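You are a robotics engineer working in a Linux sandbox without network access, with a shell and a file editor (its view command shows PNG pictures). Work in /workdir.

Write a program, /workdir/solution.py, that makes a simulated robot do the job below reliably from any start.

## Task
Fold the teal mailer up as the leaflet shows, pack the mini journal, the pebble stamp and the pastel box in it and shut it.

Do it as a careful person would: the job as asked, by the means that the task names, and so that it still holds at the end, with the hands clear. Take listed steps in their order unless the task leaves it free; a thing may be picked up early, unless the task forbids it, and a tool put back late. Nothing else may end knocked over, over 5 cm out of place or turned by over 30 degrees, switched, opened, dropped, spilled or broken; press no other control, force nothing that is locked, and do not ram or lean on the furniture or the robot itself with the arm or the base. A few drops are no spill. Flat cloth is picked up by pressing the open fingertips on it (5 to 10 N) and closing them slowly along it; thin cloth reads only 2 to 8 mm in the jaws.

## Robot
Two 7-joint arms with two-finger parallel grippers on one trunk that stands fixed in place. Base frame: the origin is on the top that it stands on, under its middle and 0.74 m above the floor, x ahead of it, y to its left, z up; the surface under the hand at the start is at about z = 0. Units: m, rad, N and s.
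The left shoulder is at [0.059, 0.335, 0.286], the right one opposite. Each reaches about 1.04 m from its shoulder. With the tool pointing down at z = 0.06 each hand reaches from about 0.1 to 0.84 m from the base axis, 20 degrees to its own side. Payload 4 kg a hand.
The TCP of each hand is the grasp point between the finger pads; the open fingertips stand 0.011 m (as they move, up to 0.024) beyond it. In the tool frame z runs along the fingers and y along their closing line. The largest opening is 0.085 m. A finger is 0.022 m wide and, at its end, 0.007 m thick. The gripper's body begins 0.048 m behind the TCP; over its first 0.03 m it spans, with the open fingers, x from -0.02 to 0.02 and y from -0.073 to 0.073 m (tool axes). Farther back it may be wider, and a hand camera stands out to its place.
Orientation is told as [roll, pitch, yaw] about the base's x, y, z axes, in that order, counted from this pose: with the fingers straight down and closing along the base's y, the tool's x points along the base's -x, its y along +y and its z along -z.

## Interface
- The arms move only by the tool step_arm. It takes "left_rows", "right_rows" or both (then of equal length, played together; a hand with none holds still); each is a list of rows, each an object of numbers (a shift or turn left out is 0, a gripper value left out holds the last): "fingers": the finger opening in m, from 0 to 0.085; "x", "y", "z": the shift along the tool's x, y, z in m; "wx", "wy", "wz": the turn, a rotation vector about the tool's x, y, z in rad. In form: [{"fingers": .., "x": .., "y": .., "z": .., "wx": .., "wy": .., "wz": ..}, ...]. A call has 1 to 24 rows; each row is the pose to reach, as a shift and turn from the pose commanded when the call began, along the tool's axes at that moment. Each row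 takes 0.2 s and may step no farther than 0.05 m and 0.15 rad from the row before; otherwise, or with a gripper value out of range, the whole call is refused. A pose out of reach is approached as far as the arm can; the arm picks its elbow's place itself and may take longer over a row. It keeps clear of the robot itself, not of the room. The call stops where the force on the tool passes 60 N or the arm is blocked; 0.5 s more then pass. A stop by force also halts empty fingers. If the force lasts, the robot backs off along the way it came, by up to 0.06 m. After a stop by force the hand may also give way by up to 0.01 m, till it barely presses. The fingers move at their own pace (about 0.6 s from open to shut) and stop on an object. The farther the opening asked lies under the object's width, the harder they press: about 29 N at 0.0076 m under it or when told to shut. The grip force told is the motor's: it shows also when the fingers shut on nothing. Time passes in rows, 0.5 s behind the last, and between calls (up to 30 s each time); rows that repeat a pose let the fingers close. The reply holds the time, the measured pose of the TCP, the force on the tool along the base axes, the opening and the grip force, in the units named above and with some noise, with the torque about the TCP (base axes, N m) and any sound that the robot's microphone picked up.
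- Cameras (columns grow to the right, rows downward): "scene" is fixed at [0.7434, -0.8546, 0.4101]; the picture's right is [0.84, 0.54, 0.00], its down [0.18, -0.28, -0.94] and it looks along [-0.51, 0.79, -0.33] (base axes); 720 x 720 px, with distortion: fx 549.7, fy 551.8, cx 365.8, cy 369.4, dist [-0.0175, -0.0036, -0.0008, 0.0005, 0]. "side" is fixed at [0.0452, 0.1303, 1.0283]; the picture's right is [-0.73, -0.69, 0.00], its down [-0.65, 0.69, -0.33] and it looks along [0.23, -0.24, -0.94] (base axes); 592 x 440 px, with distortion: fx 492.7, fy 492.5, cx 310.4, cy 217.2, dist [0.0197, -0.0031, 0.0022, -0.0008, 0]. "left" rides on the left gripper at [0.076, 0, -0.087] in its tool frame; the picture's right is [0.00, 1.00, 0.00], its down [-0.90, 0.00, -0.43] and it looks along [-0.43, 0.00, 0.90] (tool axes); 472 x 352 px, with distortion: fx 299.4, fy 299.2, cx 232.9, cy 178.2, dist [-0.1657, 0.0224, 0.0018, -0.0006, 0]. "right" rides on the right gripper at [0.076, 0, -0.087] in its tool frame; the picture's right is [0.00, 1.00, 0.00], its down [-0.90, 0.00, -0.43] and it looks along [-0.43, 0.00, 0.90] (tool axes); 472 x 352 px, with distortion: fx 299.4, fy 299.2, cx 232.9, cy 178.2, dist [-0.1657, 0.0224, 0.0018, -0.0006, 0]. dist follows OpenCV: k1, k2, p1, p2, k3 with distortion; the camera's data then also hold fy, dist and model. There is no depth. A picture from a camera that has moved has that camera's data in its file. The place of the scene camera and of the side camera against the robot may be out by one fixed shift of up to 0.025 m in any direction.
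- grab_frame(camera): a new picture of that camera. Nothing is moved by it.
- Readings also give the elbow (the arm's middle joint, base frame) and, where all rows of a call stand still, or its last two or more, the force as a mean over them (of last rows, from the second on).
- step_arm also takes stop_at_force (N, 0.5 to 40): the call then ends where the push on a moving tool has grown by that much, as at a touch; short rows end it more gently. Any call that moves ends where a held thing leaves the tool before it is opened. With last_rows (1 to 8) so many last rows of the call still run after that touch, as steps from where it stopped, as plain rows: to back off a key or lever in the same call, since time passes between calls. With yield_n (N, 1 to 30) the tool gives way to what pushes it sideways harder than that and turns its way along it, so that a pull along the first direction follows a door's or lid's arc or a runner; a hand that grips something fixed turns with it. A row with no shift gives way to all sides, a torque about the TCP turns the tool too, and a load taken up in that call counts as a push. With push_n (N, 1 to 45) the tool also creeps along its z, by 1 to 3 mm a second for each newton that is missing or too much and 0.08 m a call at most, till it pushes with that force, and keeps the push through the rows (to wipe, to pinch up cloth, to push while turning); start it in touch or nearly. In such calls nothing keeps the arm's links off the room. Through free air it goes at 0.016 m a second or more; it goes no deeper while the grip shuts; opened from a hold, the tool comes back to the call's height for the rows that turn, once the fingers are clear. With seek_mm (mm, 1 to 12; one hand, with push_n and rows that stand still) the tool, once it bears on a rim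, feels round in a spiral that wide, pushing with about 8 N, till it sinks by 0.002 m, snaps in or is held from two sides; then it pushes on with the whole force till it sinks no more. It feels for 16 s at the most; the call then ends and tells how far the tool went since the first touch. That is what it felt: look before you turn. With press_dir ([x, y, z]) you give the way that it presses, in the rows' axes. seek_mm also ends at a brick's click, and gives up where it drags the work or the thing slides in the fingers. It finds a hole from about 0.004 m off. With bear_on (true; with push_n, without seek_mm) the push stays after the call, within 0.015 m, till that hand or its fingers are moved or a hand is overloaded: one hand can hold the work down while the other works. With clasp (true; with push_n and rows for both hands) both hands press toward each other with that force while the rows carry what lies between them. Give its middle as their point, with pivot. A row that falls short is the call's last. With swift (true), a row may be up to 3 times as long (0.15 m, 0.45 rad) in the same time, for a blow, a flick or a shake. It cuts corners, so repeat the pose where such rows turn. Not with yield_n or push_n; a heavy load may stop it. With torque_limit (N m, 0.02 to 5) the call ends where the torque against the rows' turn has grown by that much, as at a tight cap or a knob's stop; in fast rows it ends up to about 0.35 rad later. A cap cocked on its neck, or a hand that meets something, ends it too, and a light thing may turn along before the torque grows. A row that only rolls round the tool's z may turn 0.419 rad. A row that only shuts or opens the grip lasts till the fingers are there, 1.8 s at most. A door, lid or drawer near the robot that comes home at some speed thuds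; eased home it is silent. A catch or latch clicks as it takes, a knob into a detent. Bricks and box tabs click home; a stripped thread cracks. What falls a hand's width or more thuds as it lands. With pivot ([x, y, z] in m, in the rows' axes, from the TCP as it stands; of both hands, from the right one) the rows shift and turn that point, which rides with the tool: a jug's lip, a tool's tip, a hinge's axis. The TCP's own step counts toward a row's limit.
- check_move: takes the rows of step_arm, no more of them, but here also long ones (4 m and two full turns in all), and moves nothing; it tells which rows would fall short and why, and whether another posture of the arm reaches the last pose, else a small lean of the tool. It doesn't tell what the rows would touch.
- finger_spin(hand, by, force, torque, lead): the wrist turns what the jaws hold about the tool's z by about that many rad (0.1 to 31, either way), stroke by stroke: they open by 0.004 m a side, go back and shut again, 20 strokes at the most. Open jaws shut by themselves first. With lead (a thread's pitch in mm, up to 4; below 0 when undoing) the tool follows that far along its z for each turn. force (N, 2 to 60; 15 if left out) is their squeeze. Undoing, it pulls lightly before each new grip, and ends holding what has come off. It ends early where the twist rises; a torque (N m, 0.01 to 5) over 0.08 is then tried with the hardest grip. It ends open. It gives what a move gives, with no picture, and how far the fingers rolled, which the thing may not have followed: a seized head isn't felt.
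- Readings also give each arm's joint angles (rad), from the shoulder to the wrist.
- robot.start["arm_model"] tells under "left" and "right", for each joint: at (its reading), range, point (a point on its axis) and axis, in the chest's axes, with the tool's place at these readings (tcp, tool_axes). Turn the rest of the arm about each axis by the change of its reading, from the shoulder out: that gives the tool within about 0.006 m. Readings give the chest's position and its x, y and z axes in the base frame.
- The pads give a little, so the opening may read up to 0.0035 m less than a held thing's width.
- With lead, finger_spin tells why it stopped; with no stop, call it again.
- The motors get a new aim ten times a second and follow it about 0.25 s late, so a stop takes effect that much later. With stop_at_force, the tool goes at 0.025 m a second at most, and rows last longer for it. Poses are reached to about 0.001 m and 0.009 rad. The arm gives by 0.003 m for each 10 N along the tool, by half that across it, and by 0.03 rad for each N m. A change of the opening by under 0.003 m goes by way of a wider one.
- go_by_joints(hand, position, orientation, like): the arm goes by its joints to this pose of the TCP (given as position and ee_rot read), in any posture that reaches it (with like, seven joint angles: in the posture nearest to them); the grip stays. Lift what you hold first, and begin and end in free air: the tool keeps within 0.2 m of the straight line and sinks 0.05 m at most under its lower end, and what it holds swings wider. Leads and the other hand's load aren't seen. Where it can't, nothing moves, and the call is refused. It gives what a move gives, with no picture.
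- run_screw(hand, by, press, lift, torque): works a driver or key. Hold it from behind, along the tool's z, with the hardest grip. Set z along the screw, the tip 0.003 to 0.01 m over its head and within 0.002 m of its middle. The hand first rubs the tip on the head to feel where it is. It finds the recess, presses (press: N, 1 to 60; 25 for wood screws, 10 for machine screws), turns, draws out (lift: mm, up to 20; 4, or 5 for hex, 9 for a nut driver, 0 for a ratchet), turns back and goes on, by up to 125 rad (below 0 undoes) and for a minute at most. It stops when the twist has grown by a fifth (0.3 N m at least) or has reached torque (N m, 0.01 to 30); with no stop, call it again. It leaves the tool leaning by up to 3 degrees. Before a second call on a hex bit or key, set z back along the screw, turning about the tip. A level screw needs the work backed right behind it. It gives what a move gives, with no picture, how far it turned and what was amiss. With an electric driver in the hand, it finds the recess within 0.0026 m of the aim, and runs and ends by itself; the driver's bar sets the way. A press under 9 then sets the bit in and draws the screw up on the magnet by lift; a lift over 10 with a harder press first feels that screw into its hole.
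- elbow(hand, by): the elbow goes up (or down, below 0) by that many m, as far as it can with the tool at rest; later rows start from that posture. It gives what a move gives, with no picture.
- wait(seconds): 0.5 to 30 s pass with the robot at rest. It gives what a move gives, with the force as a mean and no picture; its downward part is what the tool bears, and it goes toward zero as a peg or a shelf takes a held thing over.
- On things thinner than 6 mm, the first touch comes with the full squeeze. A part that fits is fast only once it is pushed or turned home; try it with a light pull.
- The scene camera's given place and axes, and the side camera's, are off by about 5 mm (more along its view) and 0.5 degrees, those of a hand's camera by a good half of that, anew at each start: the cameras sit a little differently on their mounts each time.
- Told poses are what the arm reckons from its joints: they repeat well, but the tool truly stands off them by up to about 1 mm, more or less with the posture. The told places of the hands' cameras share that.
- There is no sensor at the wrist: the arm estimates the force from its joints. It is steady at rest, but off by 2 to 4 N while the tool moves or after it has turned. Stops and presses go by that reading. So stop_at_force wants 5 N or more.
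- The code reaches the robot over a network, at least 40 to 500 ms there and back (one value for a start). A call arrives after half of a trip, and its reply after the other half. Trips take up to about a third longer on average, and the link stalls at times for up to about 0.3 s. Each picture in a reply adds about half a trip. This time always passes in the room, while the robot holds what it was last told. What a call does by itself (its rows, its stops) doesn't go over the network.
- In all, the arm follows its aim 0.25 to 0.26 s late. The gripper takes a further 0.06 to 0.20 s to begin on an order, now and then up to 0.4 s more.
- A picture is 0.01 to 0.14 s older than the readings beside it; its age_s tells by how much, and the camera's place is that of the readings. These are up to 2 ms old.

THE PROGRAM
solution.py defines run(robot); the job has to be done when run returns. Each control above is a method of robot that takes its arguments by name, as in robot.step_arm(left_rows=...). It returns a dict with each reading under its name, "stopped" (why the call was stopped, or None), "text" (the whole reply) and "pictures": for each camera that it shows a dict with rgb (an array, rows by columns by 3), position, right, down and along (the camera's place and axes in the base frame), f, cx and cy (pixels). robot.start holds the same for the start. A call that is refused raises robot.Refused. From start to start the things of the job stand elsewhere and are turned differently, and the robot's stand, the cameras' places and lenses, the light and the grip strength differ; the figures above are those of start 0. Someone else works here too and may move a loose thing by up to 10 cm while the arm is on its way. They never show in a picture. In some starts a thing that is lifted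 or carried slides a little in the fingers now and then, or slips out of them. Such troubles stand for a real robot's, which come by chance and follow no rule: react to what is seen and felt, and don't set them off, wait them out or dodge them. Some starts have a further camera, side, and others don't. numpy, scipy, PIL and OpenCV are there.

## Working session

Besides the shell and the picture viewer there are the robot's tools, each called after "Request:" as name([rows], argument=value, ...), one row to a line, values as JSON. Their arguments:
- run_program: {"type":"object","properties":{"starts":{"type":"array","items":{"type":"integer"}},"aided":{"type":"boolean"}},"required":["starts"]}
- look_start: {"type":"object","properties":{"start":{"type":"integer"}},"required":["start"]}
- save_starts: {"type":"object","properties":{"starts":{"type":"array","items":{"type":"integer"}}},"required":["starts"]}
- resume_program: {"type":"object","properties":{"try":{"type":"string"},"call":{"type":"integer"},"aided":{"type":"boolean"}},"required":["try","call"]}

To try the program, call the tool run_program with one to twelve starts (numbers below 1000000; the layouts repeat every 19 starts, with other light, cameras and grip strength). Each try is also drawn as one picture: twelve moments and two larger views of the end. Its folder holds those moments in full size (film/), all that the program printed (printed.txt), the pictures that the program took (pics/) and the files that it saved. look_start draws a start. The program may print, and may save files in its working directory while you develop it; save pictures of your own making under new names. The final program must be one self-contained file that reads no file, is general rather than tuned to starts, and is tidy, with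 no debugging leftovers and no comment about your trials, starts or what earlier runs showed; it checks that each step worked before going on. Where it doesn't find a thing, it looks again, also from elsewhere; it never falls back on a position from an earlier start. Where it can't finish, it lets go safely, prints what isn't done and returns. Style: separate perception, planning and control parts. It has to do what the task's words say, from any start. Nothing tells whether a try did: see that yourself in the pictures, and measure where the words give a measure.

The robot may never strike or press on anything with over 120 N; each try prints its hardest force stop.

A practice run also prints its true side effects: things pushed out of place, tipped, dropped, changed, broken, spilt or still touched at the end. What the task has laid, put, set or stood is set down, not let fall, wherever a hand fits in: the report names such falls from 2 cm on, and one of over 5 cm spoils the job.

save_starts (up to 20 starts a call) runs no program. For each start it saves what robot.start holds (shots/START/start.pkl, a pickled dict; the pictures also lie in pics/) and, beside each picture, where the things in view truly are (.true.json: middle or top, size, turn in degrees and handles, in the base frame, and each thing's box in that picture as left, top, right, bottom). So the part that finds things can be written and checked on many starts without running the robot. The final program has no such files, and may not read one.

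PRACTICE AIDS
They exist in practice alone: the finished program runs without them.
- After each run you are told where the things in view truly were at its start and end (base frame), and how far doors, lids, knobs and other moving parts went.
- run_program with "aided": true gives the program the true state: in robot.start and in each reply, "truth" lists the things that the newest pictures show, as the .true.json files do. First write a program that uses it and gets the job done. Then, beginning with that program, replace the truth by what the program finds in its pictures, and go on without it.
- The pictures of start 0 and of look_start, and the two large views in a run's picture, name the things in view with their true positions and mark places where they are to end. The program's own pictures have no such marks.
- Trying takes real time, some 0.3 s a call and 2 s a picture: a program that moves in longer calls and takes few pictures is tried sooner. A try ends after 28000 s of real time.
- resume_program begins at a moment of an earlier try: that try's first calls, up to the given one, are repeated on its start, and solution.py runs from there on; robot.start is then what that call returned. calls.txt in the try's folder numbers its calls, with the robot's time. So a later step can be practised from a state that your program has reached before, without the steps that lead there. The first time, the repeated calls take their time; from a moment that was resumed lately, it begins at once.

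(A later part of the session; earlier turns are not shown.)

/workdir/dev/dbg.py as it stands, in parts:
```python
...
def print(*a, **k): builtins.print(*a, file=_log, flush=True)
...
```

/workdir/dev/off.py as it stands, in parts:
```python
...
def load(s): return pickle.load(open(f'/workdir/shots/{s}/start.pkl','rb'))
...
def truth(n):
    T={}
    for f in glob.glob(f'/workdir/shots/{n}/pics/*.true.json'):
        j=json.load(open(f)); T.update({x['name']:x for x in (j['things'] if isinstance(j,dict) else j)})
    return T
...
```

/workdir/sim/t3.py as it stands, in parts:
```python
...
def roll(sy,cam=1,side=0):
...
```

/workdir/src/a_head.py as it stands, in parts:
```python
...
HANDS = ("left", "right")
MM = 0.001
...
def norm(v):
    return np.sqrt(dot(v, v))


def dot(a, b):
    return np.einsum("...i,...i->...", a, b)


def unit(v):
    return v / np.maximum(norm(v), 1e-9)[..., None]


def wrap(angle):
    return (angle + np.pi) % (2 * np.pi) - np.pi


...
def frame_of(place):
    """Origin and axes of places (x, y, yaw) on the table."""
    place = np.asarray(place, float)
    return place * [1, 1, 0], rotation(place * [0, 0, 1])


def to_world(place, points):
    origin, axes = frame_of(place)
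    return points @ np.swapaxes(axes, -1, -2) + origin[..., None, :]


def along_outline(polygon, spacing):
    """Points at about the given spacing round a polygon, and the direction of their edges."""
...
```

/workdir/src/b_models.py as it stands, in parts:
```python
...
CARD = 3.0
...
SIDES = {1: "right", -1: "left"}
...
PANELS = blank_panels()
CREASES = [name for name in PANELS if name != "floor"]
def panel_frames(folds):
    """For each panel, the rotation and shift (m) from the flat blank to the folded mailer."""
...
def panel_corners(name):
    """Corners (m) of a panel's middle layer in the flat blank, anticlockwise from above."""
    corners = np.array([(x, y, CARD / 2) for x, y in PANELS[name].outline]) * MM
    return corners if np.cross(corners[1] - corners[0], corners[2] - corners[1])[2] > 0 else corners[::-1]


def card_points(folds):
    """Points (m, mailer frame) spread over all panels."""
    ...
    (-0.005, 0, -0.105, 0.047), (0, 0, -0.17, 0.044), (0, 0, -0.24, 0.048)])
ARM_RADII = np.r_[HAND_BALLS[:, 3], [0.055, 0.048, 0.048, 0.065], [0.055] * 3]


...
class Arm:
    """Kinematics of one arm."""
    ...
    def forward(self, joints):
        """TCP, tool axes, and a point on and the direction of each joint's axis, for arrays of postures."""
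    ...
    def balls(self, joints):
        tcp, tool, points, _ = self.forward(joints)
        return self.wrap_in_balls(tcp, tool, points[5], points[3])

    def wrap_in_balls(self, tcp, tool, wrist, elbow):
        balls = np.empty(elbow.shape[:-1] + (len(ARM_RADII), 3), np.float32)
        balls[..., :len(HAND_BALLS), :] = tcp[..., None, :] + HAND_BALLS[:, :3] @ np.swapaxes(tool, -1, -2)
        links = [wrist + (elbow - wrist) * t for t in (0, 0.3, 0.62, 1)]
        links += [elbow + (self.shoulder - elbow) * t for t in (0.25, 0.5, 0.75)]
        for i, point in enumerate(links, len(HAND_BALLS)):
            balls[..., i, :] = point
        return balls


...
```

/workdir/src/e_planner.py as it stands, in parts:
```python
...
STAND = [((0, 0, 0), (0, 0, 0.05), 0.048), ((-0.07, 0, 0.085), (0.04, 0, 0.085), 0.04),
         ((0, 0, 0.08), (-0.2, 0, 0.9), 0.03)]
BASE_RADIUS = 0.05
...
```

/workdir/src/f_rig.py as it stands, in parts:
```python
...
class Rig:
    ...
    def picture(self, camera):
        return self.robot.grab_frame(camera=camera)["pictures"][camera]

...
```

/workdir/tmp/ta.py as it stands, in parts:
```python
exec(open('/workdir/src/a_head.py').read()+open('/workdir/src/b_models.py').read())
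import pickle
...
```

View /workdir/tmp/m.png

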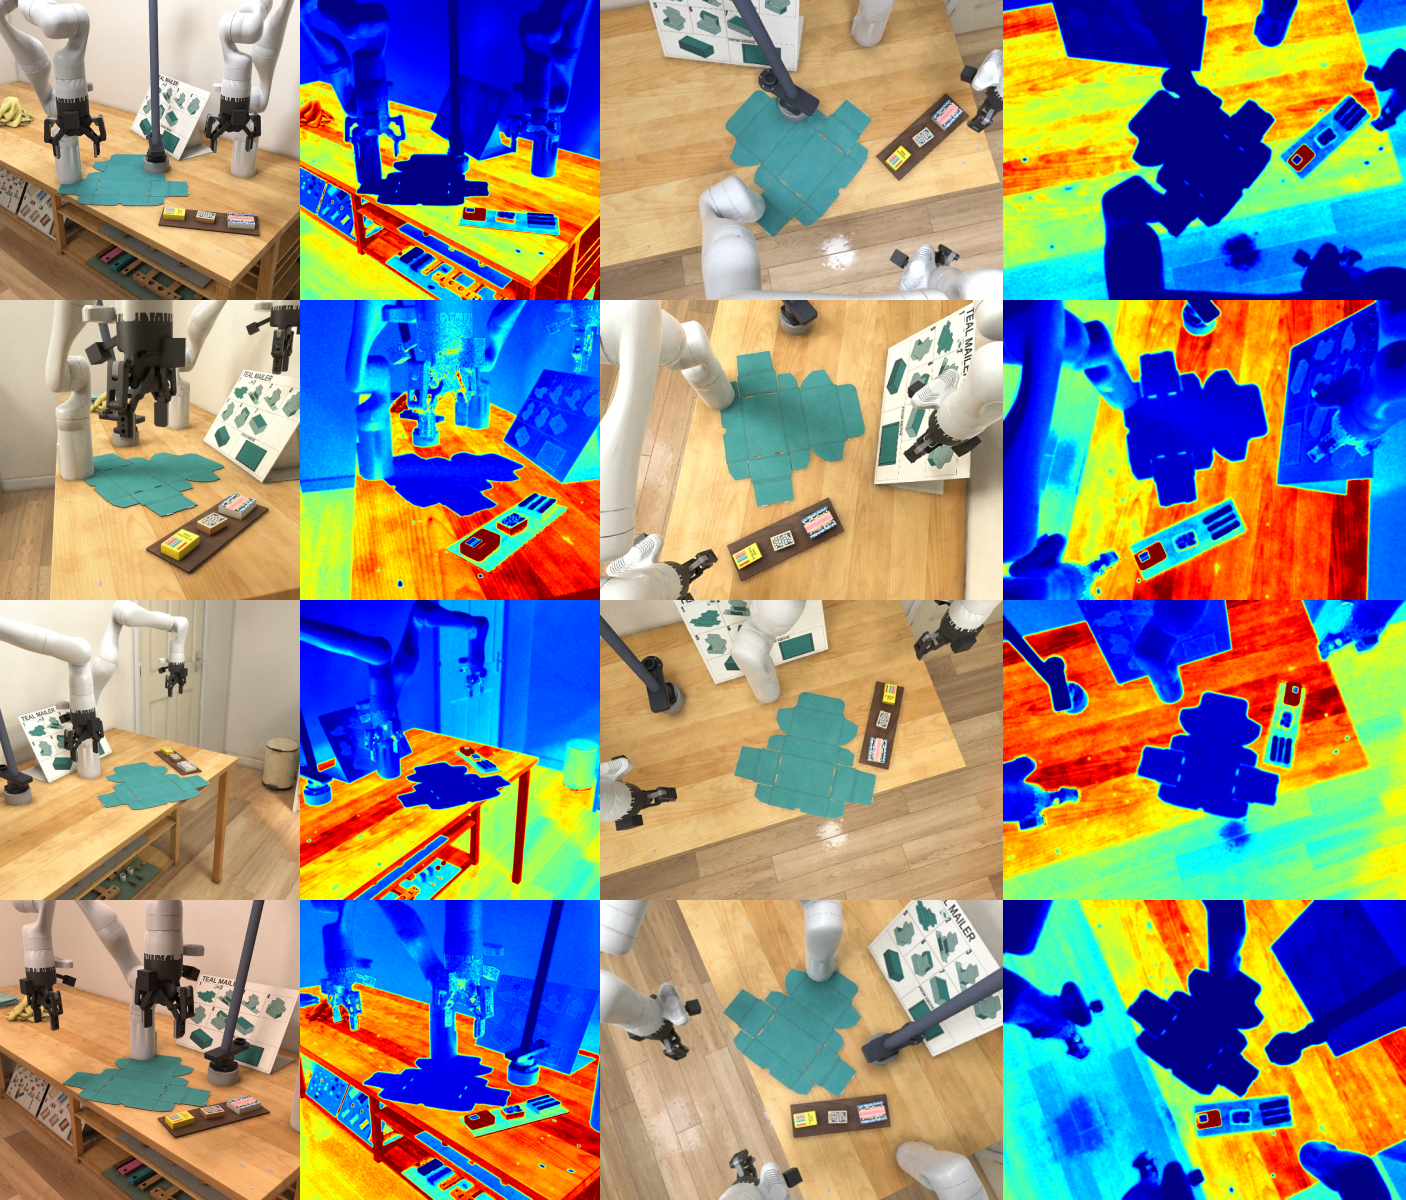

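```bash
cd /workdir && python3 - <<'E'
import re
s=open('src/e_planner.py').read()
st=s[s.index('STAND = '):s.index('AMPLE = ')]
s=s.replace(st,''); open('src/e_planner.py','w').write(s)
b=open('src/b_models.py').read()
b=b.replace("[0.055] * 3]\n","[0.055] * 3]\n"+st)
b=b.replace('''    def wrap_in_balls(''','''    def outward_shape(self, joints, opening):
        """Balls (x, y, z, radius) that cover all that a camera sees of the arm and the stand."""
        tcp, tool = self.forward(joints)[:2]
        shape = [np.c_[self.balls(joints), ARM_RADII + 0.008][2:]]
        for side, (out, z, radius) in itertools.product((1, -1), FINGER_BALLS):
            shape.append(np.append(tcp + tool @ [0, side * (opening / 2 + out), z], radius))
        for start, end, radius in STAND + [(self.shoulder * [1, 1, 0], self.shoulder, BASE_RADIUS + 0.01)]:
            shape += [np.append(at, radius + 0.012) for at in np.linspace(start, end, 16)]
        return np.vstack(shape)

    def wrap_in_balls(''')
b=b.replace("ARM_RADII = ","FINGER_BALLS = [(0.003, 0.012, 0.019), (0.008, -0.01, 0.021), (0.015, -0.035, 0.025)]\nARM_RADII = ",1)
open('src/b_models.py','w').write(b)
E
cat > src/c_1views.py <<'E'
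# ======================================================================
# Perception: pictures
# ======================================================================

HAND_CAMERA = np.array([0.076, 0.0, -0.087])
HAND_CAMERA_PITCH = 25.5


def sample(image, pixels):
    """Values of an image at an array of places; zero outside of it."""
    flat = np.float32(pixels).reshape(len(pixels), -1, 2)
    return cv2.remap(image, flat, None, cv2.INTER_LINEAR).reshape(pixels.shape[:-1] + image.shape[2:])


class View:
    """A picture, its camera, and what its pixels show.

    `mount` is the shift and turn by which the camera truly sits off its told place; all views
    of one camera share it. `card` is 1 on the mailer, -1 beside it and 0 where that cannot be told.
    """

    def __init__(self, camera, picture, mount, robot_shape):
        self.camera, self.mount = camera, mount
        self.position = np.array(picture["position"], float)
        self.axes = np.array([picture["right"], picture["down"], picture["along"]], float)
        self.focal = np.array([picture["f"], picture.get("fy", picture["f"])])
        self.centre = np.array([picture["cx"], picture["cy"]])
        self.distortion = np.array(picture.get("dist", np.zeros(5)), float)
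        self.rgb = np.float32(picture["rgb"])
        red, green, blue = cv2.split(cv2.GaussianBlur(self.rgb, (0, 0), 0.8) + 6)
        redness, yellowness = np.log(red / green), np.log(green / blue)
        self.tealness = green - red
        teal = (redness < -0.22) & (np.abs(yellowness) < 0.3)
        self.wood = (yellowness > 0.27) & (redness > 0.05) & (green > 60)
        self.hidden = self.covered_by(robot_shape) & ~self.wood & ~teal
        self.card = np.float32(teal) - (~teal & ~self.hidden & ((green > 55) | (redness > 0.2)))

    def in_camera(self, points):
        told = (points - self.position) @ self.axes.T
        return told + self.mount[:3] + np.cross(self.mount[3:], told)

    def project(self, points):
        local = self.in_camera(points)
        x, y = np.moveaxis(local[..., :2] / np.maximum(local[..., 2:], 0.01), -1, 0)
        k1, k2, p1, p2, k3 = self.distortion
        square = np.minimum(x * x + y * y, 1.6)
        gain = 1 + square * (k1 + square * (k2 + square * k3)) + np.clip(2 * (p1 * y + p2 * x), -0.02, 0.02)
        return np.stack([x * gain + p2 * square, y * gain + p1 * square], axis=-1) * self.focal + self.centre

    def scale(self, points):
        """Pixels per metre at points."""
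        return self.focal[0] / np.maximum(self.in_camera(points)[..., 2], 0.05)

    def covered_by(self, balls):
        height, width = self.rgb.shape[:2]
        grid = np.dstack(np.meshgrid(np.arange(1.5, width, 4), np.arange(1.5, height, 4)))
        ideal = cv2.undistortPoints(((grid - self.centre) / self.focal).reshape(-1, 1, 2), np.eye(3), self.distortion)
        rays = unit(np.c_[ideal[:, 0], np.ones(len(ideal))])
        centres = self.in_camera(balls[:, :3])
        apart = norm(centres) > balls[:, 3] + 0.02
        covered = rays @ centres[apart].T > np.sqrt(dot(centres, centres)[apart] - balls[apart, 3] ** 2)
        return cv2.resize(np.uint8(covered.any(1)).reshape(grid.shape[:2]), (width, height)) > 0

    def silhouette(self, polygons):
        mask = np.zeros(self.card.shape, np.float32)
        for pixels in polygons:
            cv2.fillPoly(mask, [np.int32(pixels * 16)], 1, shift=4)
        return mask

    def card_edge(self, pixels, outward, reach):
        """How far (px) outward of each pixel the nearest edge of the card shows; NaN if none within reach."""
        steps = np.arange(-60.0, 61.0)
        lines = pixels[:, None] + steps[:, None] * outward[:, None]
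        card, tealness = sample(self.card, lines), sample(self.tealness, lines)
        inside = card > 0.5
        ends = inside & np.roll(inside, 2, 1) & ~np.roll(inside, -1, 1) & (np.roll(card, -4, 1) < -0.5)
        distance = np.where(ends & (np.abs(steps) < np.minimum(reach, 55)[:, None]), np.abs(steps), np.inf)
        nearest = distance.argmin(1)
        across = np.take_along_axis(tealness, np.clip(nearest[:, None] + np.arange(-3, 5), 0, len(steps) - 1), 1)
        high, low = across[:, :3].max(1, keepdims=True), across[:, -2:].min(1, keepdims=True) / 2
        share = np.clip((across - low) / np.maximum(high - low, 1) * 2 - 0.5, 0, 1)
        share[:, :2] = 1
        return np.where(np.isfinite(distance.min(1)), steps[nearest] - 3.5 + share.sum(1), np.nan)


E
cat > src/c_2mailer.py <<'E'
# ======================================================================
# Perception: where the mailer lies and how far it is folded
# ======================================================================

RIMS = {name: along_outline(panel_corners(name), 0.007) for name in PANELS}
RIM_SPLITS = np.cumsum([len(points) for points, _ in RIMS.values()])[:-1]
PLACE_DOUBT = np.array([0.02, 0.02, 0.1])
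HAND_MOUNT_DOUBT = np.repeat([0.004, 0.006], 3)
FIXED_MOUNT_DOUBT = np.repeat([0.015, 0.009], 3)


def card_rims(place, folds):
    """Points round all panels, with the directions of their edges and the panels' normals."""
    origin, turn = frame_of(place)
    rims = []
    for name, (axes, shift) in panel_frames(folds).items():
        points, directions = RIMS[name]
        rims.append([points @ axes.T + shift, directions @ axes.T, np.tile(axes[:, 2], (len(points), 1))])
    points, directions, normals = np.concatenate(rims, axis=1) @ turn.T
    return points + origin, directions, normals


def outline_misfit(view, rims, reach):
    """Compares the model's outline with a view.

    Gives the rim points whose edge shows, how far (m) it shows off them, and in which direction.
    """
    points, directions, normals = rims
    facing = np.sign(dot(view.position - points, normals))[:, None]
    faces = points + facing * normals * CARD / 2 * MM
    pixels, scale = view.project(faces), view.scale(faces)
    outward = facing * unit(view.project(faces + MM * directions) - pixels)[:, ::-1] * [-1, 1]
    covered = view.silhouette(np.split(pixels, RIM_SPLITS))
    probes = np.stack([np.full_like(scale, 2.0), 2.5 + 0.004 * scale], axis=1)
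    outer = (sample(1 - covered, pixels[:, None] + probes[..., None] * outward[:, None]) > 0.5).all(1)
    offsets = view.card_edge(pixels, outward, reach * scale + 2)
    seen = np.flatnonzero(outer & np.isfinite(offsets))
    slope = dot(view.project(faces[seen, None] + MM * np.eye(3)) - pixels[seen, None], outward[seen, None]) / MM
    return seen, offsets[seen] / norm(slope), unit(slope)


def best_of_search(score, centre, spread, count, rounds=5):
    """The values near a centre with the highest score, by ever narrower random sampling."""
    chance = np.random.default_rng(0)
    tried = np.vstack([centre, centre + chance.uniform(-1, 1, (count, len(centre))) * spread])
    spread = 2.0 * np.array(spread) / count ** (1 / len(centre))
    for _ in range(rounds):
        best = tried[np.argsort(-score(tried), kind="stable")[:30]]
        tried = np.vstack([best, np.repeat(best, 30, axis=0) + chance.normal(0, spread, (900, len(centre)))])
        spread = spread * 0.6
    return tried[score(tried).argmax()]


@dataclass
class Mailer:
    """A belief about the mailer. `doubt` (m) is how far its corners may be off."""
    place: np.ndarray
    folds: dict
    doubt: float = 1.0

    def points(self):
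        return to_world(self.place, card_points(self.folds))

    def middle(self):
        return self.points().mean(0)

    def coverage(self, views):
        """Areas (m^2, summed over the views) within its outline that show card and that show something else."""
        points, areas = card_rims(self.place, self.folds)[0], np.zeros(2)
        for view in views:
            within = view.card * view.silhouette(np.split(view.project(points), RIM_SPLITS))
            areas += np.array([(within > 0).sum(), (within < 0).sum()]) / np.median(view.scale(points)) ** 2
        return areas

    def agreement(self, views):
        return self.coverage(views) @ [1, -1]

    def shows_in(self, views):
        card, something_else = self.coverage(views)
        return self.doubt < 0.0015 and something_else < 0.12 * card

    def searched(self, views, spread):
        """The same shape at the place nearby where most of it falls on teal."""
        cloud = card_points(self.folds)[::3]

        def score(places):
            points = to_world(places, cloud)
            return sum(sample(view.card, view.project(points)).sum(1) for view in views)

        return replace(self, place=best_of_search(score, self.place, spread, 12000))

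    def with_best_angle(self, views, crease):
        """The same mailer with one crease at the angle that the views agree with best."""
        angles = self.folds.get(crease, 0) + np.arange(-100, 50, 10)
        rivals = [replace(self, folds=self.folds | {crease: angle}) for angle in angles]
        rivals = [rival for rival in rivals if card_points(rival.folds)[:, 2].min() > -0.006]
        return max(rivals + [self], key=lambda rival: rival.agreement(views)
                   - 4e-6 * abs(rival.folds.get(crease, 0) - self.folds.get(crease, 0)))

    def fitted(self, views, expected, mounts=None):
        """The place and folds, near the expected folds, whose outline fits the views best.

        The camera mounts that are given are adjusted along with them.
        """
        mounts = mounts or {}
        count = 3 + len(CREASES)
        values = np.concatenate([self.place, [self.folds.get(name, 0) for name in CREASES], *mounts.values()])
        prior = np.r_[self.place, [expected.get(name, 0) for name in CREASES], np.zeros(6 * len(mounts))]
        doubts = np.concatenate([PLACE_DOUBT, [crease_doubt(name, expected) for name in CREASES]]
                                + [HAND_MOUNT_DOUBT if name in HANDS else FIXED_MOUNT_DOUBT for name in mounts])

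        def rims_at(values):
            return card_rims(values[:3], dict(zip(CREASES, values[3:])))

        for reach in (0.03, 0.025, 0.02, 0.015, 0.012, 0.009, 0.007, 0.005, 0.004, 0.004):
            rims = rims_at(values)
            motion = np.array([rims_at(values[:count] + step)[0] - rims[0] for step in 1e-4 * np.eye(count)]) / 1e-4
            normal, pull = np.diag(doubts ** -2.0), (prior - values) / doubts ** 2
            for view in views:
                seen, offsets, directions = outline_misfit(view, rims, reach)
                slopes = np.zeros((len(seen), len(values)))
                slopes[:, :count] = dot(motion[:, seen], directions).T
                if view.camera in mounts:
                    first, local = count + 6 * list(mounts).index(view.camera), directions @ view.axes.T
                    slopes[:, first:first + 6] = np.c_[local, np.cross(view.in_camera(rims[0][seen]), local)]
                noise = 0.002 ** 2 + view.scale(rims[0][seen]) ** -2.0
                weights = 1 / (noise * (1 + (2 * offsets / reach) ** 2) ** 2)
                normal += slopes.T * weights @ slopes
                pull += slopes.T * weights @ offsets
            values = values + np.linalg.solve(normal, pull)
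            for mount, found in zip(mounts.values(), values[count:].reshape(-1, 6)):
                mount[:] = found
        doubt = np.sqrt(np.diag(np.linalg.inv(normal))[:3] @ [1, 1, 0.12 ** 2])
        return Mailer(values[:3], dict(zip(CREASES, values[3:])), doubt)


def crease_doubt(name, expected):
    """By how many degrees a crease may stand off its expected angle. Locked side walls stiffen the tray."""
    locked = [side for side in SIDES.values() if expected.get(f"{side} inner wall") == 90]
    if name not in expected:
        return 3.0 if PANELS[name].parent in expected else 0.3
    if "wall" in name and (name.split()[0] in locked or len(locked) == 2):
        return 1.5
    return 10.0


E
sed -i "s#src/\[a-g\]_\*.py#src/[a-z]_*.py#" dev/mk
cat >> dev/off.py <<'E'
def start_views(n,cams=('scene','side','left','right')):
    st=load(n); arms={h:Arm(st['arm_model'][h],np.array(st['chest position'])) for h in HANDS}
    shape=np.vstack([arms[h].outward_shape(np.array(st[h+'_joint angles']),st[h+'_gripper_width']) for h in HANDS])
    mounts={c:np.zeros(6) for c in cams}
    return [View(c,st['pictures'][c],mounts[c],shape) for c in cams],mounts
def overlay(v,m,size=440,crop=True):
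    im=v.rgb.copy(); im[v.card==0]=im[v.card==0]*.6+[100,0,100]; im=np.uint8(np.clip(im,0,255)); rims=card_rims(m.place,m.folds); px=v.project(rims[0])
    H,W=im.shape[:2]; lo=np.clip(px.min(0)-20,0,[W-50,H-50]); hi=np.clip(px.max(0)+20,50,[W,H])
    if not crop or v.camera in HANDS: lo=np.zeros(2); hi=np.array([W,H])
    k=size/(hi-lo).max(); im=cv2.warpAffine(im,np.c_[np.eye(2)*k,-lo*k],(size,size*3//4 if v.camera in HANDS and 0 else size),flags=cv2.INTER_CUBIC)
    seen,off,_=outline_misfit(v,rims,.004)
    for i,p in enumerate((px-lo)*k):
        if np.abs(p).max()<2000: cv2.circle(im,tuple(int(x) for x in p*4),4 if i in seen else 1,(255,0,0) if i in seen else (255,255,255),-1,cv2.LINE_AA,2)
    return im[...,::-1]
def sheet(ims,cols,out='/workdir/tmp/m.png'):
    ims=list(ims); ims+=[ims[0]*0]*(-len(ims)%cols); cv2.imwrite(out,np.vstack([np.hstack(ims[i:i+cols]) for i in range(0,len(ims),cols)]))
def true_place(T):
    A=[];B=[]
    for k,q in {'front wall':.0565,'back wall':-.0565,'right outer wall':.0982j,'left outer wall':-.0982j}.items():
        x=T.get('teal mailer '+k)
        if x: A.append(q); B.append(complex(*x['pivot'][:2]))
    A=np.array(A);B=np.array(B); th=np.angle(((B-B.mean())*(A-A.mean()).conj()).sum()); c=B.mean()-A.mean()*np.exp(1j*th); return np.array([c.real,c.imag,th])
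def perr(a,b): d=a-b; return np.r_[(frame_of(b)[1].T@(d*[1,1,0]))[:2]*1000,np.degrees(wrap(d[2]))].round(1)
E
cat > tmp/v1.py <<'E'
exec(open('/workdir/dev/off.py').read())
ims=[]
for n in range(19):
    V,mounts=start_views(n,('scene','left','right')); t=time.time(); tp=true_place(truth(n))
    m=Mailer(np.array([.35,0,0]),{}).searched(V,[.4,.65,np.pi]); t1=time.time()-t; e0=perr(m.place,tp)
    m=m.fitted(V,{},mounts); c=m.coverage(V)
    print(n,e0,perr(m.place,tp),'doubt %.1f cov %.3f %.3f  %.1fs %.1fs'%(m.doubt*1000,c[0],c[1]/c[0],t1,time.time()-t-t1),(mounts['scene']*1000).round())
    if n in (0,2,12,14): ims+=[overlay(V[0],m),overlay(V[2 if n!=12 else 1],m)]
sheet(ims,4)
E
python3 tmp/v1.py
```

```text
0 [-29.2  20.   -0.1] [ 0.2 -0.9 -0.1] doubt 4.8 cov 0.091 0.022  0.8s 0.3s [ -3. -16.   6.  -1.   4.   1.]
1 [16.3  9.3  0.1] [ 2.   3.6 -0.1] doubt 18.4 cov 0.054 0.026  0.7s 0.3s [-3.  0.  9. -8.  1. -3.]
2 [23.1  1.7  1.9] [ 4.   1.2 -0. ] doubt 4.8 cov 0.078 0.020  0.8s 0.4s [-16.  -3.   7.  -0.  -3.  -4.]
3 [-15.1  17.2   1.3] [-5.5  3.5  2.1] doubt 5.2 cov 0.087 0.024  0.7s 0.3s [ 3. -6. 16. -2.  2. -4.]
4 [-76.9  46.7 107.8] [-80.3  36.5 107.4] doubt 5.6 cov 0.084 0.111  0.8s 0.3s [-18.  -1.  18.  -2.  -8.  -2.]
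5 [-27.  -29.4   0.9] [-2.2  2.  -0.2] doubt 4.7 cov 0.058 0.034  0.7s 0.4s [ 11. -10.   8.   3.  -6.  -4.]
6 [18.8 -2.7  2.4] [ 1.6  1.6 -0.4] doubt 4.9 cov 0.052 0.022  0.8s 0.3s [-13.   0. -10.  -4.  -1.  -4.]
7 [-23.2  -3.1  -0.1] [-0.7  3.2 -0.3] doubt 4.8 cov 0.104 0.021  0.7s 0.3s [ 12. -10.   7.   1.  -8.  -3.]
8 [-4.5 -1.9 -0.6] [-0.3 -0.9 -0.3] doubt 4.7 cov 0.135 0.020  0.8s 0.3s [13. -7. 17.  0. 10.  7.]
9 [ 9.  19.1 -0. ] [-1.1  6.   0.2] doubt 6.2 cov 0.061 0.014  0.7s 0.3s [ 9. -6.  2. -2.  0.  4.]
10 [  6.2 -10.7  -0.2] [ 2.6  0.6 -0.1] doubt 4.5 cov 0.146 0.015  0.8s 0.3s [ -6.   0. -29.   6.   1.  -1.]
11 [ 16.4 -13.8  -0.8] [-2.9  0.7 -0.2] doubt 4.5 cov 0.133 0.016  0.6s 0.3s [-13.  -3.  -5.   2.  -1.  -3.]
12 [-10.9  -7.7  -1.8] [ 0.9  0.1 -0.4] doubt 4.5 cov 0.111 0.026  0.8s 0.3s [-11.  -7.   2.  -1.  -1.   0.]
13 [ -7.1 -12.6  -0.2] [-2.8 -2.6 -0.3] doubt 4.6 cov 0.075 0.025  0.6s 0.3s [-7. -5. -2. -6. -6. -4.]
14 [ -3.6 -13.4   0.9] [ 2.6 -3.2 -0.1] doubt 4.4 cov 0.195 0.018  0.7s 0.2s [14. -4. 20. -5.  7.  4.]
15 [-5.5 -5.5  1.7] [-1.6 -2.2 -0. ] doubt 4.5 cov 0.120 0.020  0.6s 0.2s [-11.   1. -24.   3.  -2.  -6.]
16 [ 10.2 -24.3   0.1] [ 1.6 -0.1 -0.1] doubt 4.5 cov 0.127 0.012  0.6s 0.2s [ -7.   5. -14.   9.  -7.   3.]
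17 [ -6.7 -14.5   0.9] [-0.7 -0.9 -0.4] doubt 4.8 cov 0.136 0.025  0.5s 0.2s [-20.   5.  -4.  -2.   2.   3.]
18 [-21.9  -3.4   0.8] [-4.9  1.9 -0.1] doubt 5.4 cov 0.058 0.040  0.6s 0.2s [ 6. -6. -9.  1. -2.  2.]
```

View /workdir/tmp/m.png

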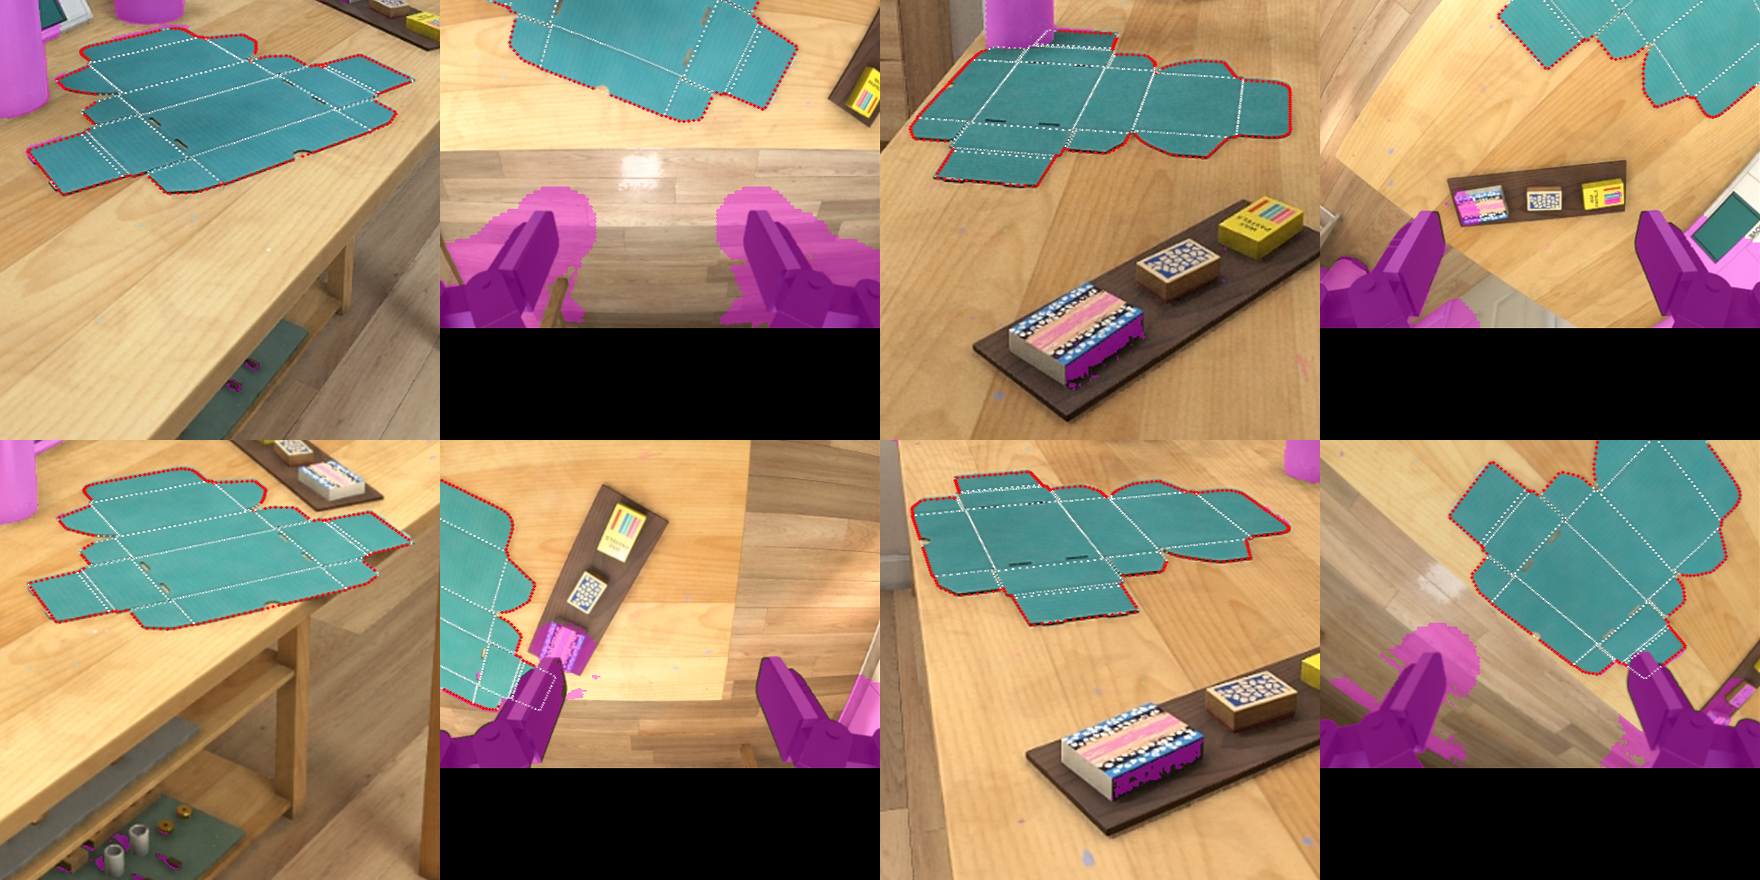

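```bash
cd /workdir && cat > tmp/v2.py <<'E'
exec(open('/workdir/dev/off.py').read())
ims=[]
for n in range(19):
    V,mounts=start_views(n); tp=true_place(truth(n)); Mailer(tp,{}).fitted(V,{},mounts); T=truth(n); st=T['pebble stamp']
    pl=np.array([*st['centre'][:2],np.radians(st['yaw'])]); g=np.dstack(np.meshgrid(np.arange(-.08,.08,.0008),np.arange(-.19,.19,.0008),[.024]))
    for v in V[2:]:
        px=v.project(to_world(pl,g.reshape(-1,3)).reshape(g.shape)); im=sample(v.rgb,px)
        if (im.sum(2)>0).mean()>.8: ims.append(np.uint8(im)[...,::-1])
    print(n,[(k[:3],T[k]['size']) for k in ('mini journal','pebble stamp','pastel box','narrow walnut board') if k in T]) if n<4 else 0
sheet(ims,8)
E
python3 tmp/v2.py
```

```text
0 [('min', [0.055, 0.078, 0.018]), ('peb', [0.036, 0.056, 0.019]), ('pas', [0.04, 0.066, 0.018]), ('nar', [0.1, 0.3, 0.006])]
1 [('min', [0.055, 0.078, 0.018]), ('peb', [0.036, 0.056, 0.019]), ('pas', [0.04, 0.066, 0.018]), ('nar', [0.1, 0.3, 0.006])]
2 [('min', [0.055, 0.078, 0.018]), ('peb', [0.036, 0.056, 0.019]), ('pas', [0.04, 0.066, 0.018]), ('nar', [0.1, 0.3, 0.006])]
3 [('min', [0.055, 0.078, 0.018]), ('peb', [0.036, 0.056, 0.019]), ('pas', [0.04, 0.066, 0.018]), ('nar', [0.1, 0.3, 0.006])]
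```

View /workdir/tmp/m.png

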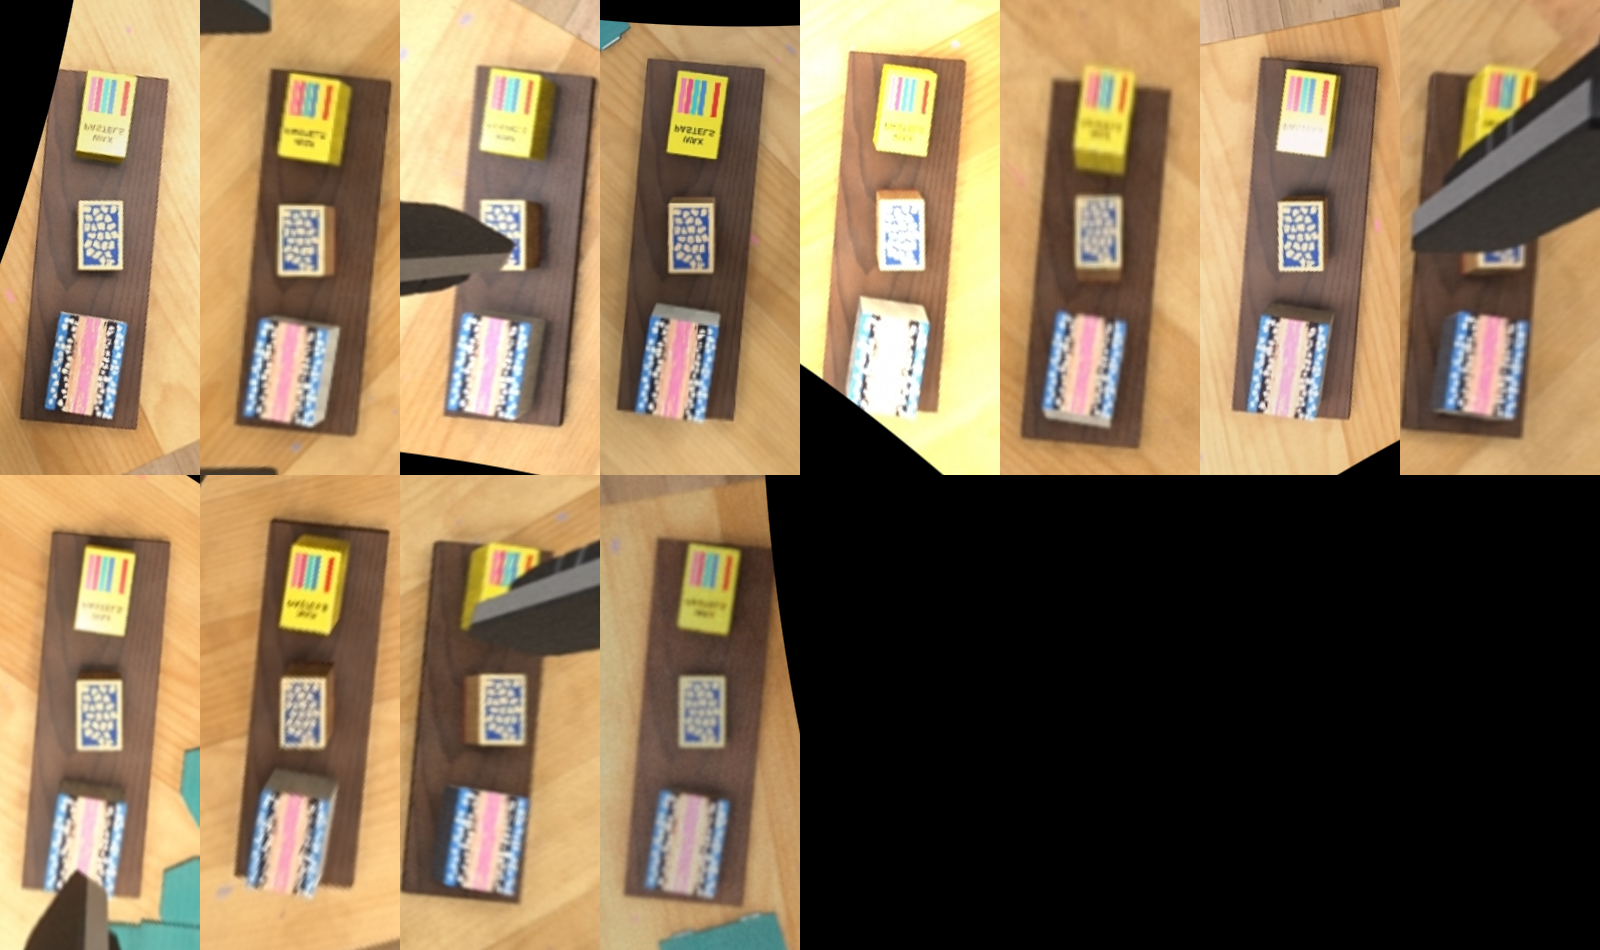

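```bash
cd /workdir && cat > tmp/v3.py <<'E'
exec(open('/workdir/dev/off.py').read())
out=[]
acc={k:[] for k in ('mini journal','pebble stamp','pastel box')}
for n in range(19):
    V,mounts=start_views(n); tp=true_place(truth(n)); Mailer(tp,{}).fitted(V,{},mounts); T=truth(n)
    for k in acc:
        st=T[k]; pl=np.array([*st['centre'][:2],np.radians(st['yaw'])]); g=np.stack(np.meshgrid(np.arange(-.05,.05,.0002),np.arange(-.06,.06,.0002),[.024]),-1)[:,:,0]
        for v in V[2:]:
            px=v.project(to_world(pl,g.reshape(-1,3)).reshape(g.shape)); im=sample(v.rgb,px)
            if (im.sum(2)>0).mean()>.99 and sample(np.float32(v.hidden),px).mean()<.01: acc[k].append(im)
for k,L in acc.items():
    ref=np.mean(L,0)
    for it in range(3):
        A=[];S=[]
        for im in L:
            r=cv2.matchTemplate(im,ref[150:-150,150:-150].copy(),cv2.TM_CCOEFF_NORMED)[110:190,110:190]; y,x=np.unravel_index(r.argmax(),r.shape); S.append((40-y,40-x))
        S=np.array(S); S=(S-S.mean(0)).round().astype(int)
        ref=np.median([np.roll(im,s,(0,1)) for im,s in zip(L,S)],0).astype(np.float32)
    if k=='mini journal': print([(x,ref[200:400,250+5*x].mean(0).astype(int).tolist()) for x in range(-26,27,4)])
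    if k=='pebble stamp': print(ref[200:400,200:300].mean((0,1)),ref[200:400,168].mean(0))
    if k=='pastel box': print([(x,ref[180:260,250+5*x].mean(0).astype(int).tolist()) for x in range(-18,19,2)],ref[330:420,200:300].mean((0,1)))
    im=np.uint8(ref)[...,::-1].copy(); im[::50,::3]=255; im[::3,::50]=255; out.append(im)
sheet(out,3)
E
python3 tmp/v3.py
```

```text
[(-26, [139, 173, 209]), (-22, [176, 200, 225]), (-18, [133, 130, 133]), (-14, [195, 172, 156]), (-10, [241, 201, 169]), (-6, [253, 204, 190]), (-2, [249, 172, 193]), (2, [249, 172, 194]), (6, [253, 207, 190]), (10, [239, 207, 177]), (14, [190, 176, 166]), (18, [124, 129, 138]), (22, [184, 212, 237]), (26, [139, 164, 193])]
[179.355 174.67  169.814] [222.715 208.811 180.305]
[(-18, [250, 218, 129]), (-16, [247, 181, 147]), (-14, [246, 159, 164]), (-12, [253, 163, 160]), (-10, [234, 129, 136]), (-8, [217, 144, 144]), (-6, [197, 201, 181]), (-4, [136, 203, 189]), (-2, [146, 215, 195]), (0, [136, 188, 189]), (2, [122, 166, 184]), (4, [187, 207, 163]), (6, [241, 238, 138]), (8, [254, 234, 120]), (10, [249, 189, 96]), (12, [220, 116, 51]), (14, [231, 138, 63]), (16, [254, 216, 100]), (18, [249, 226, 103])] [225.735 206.853  71.117]
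```

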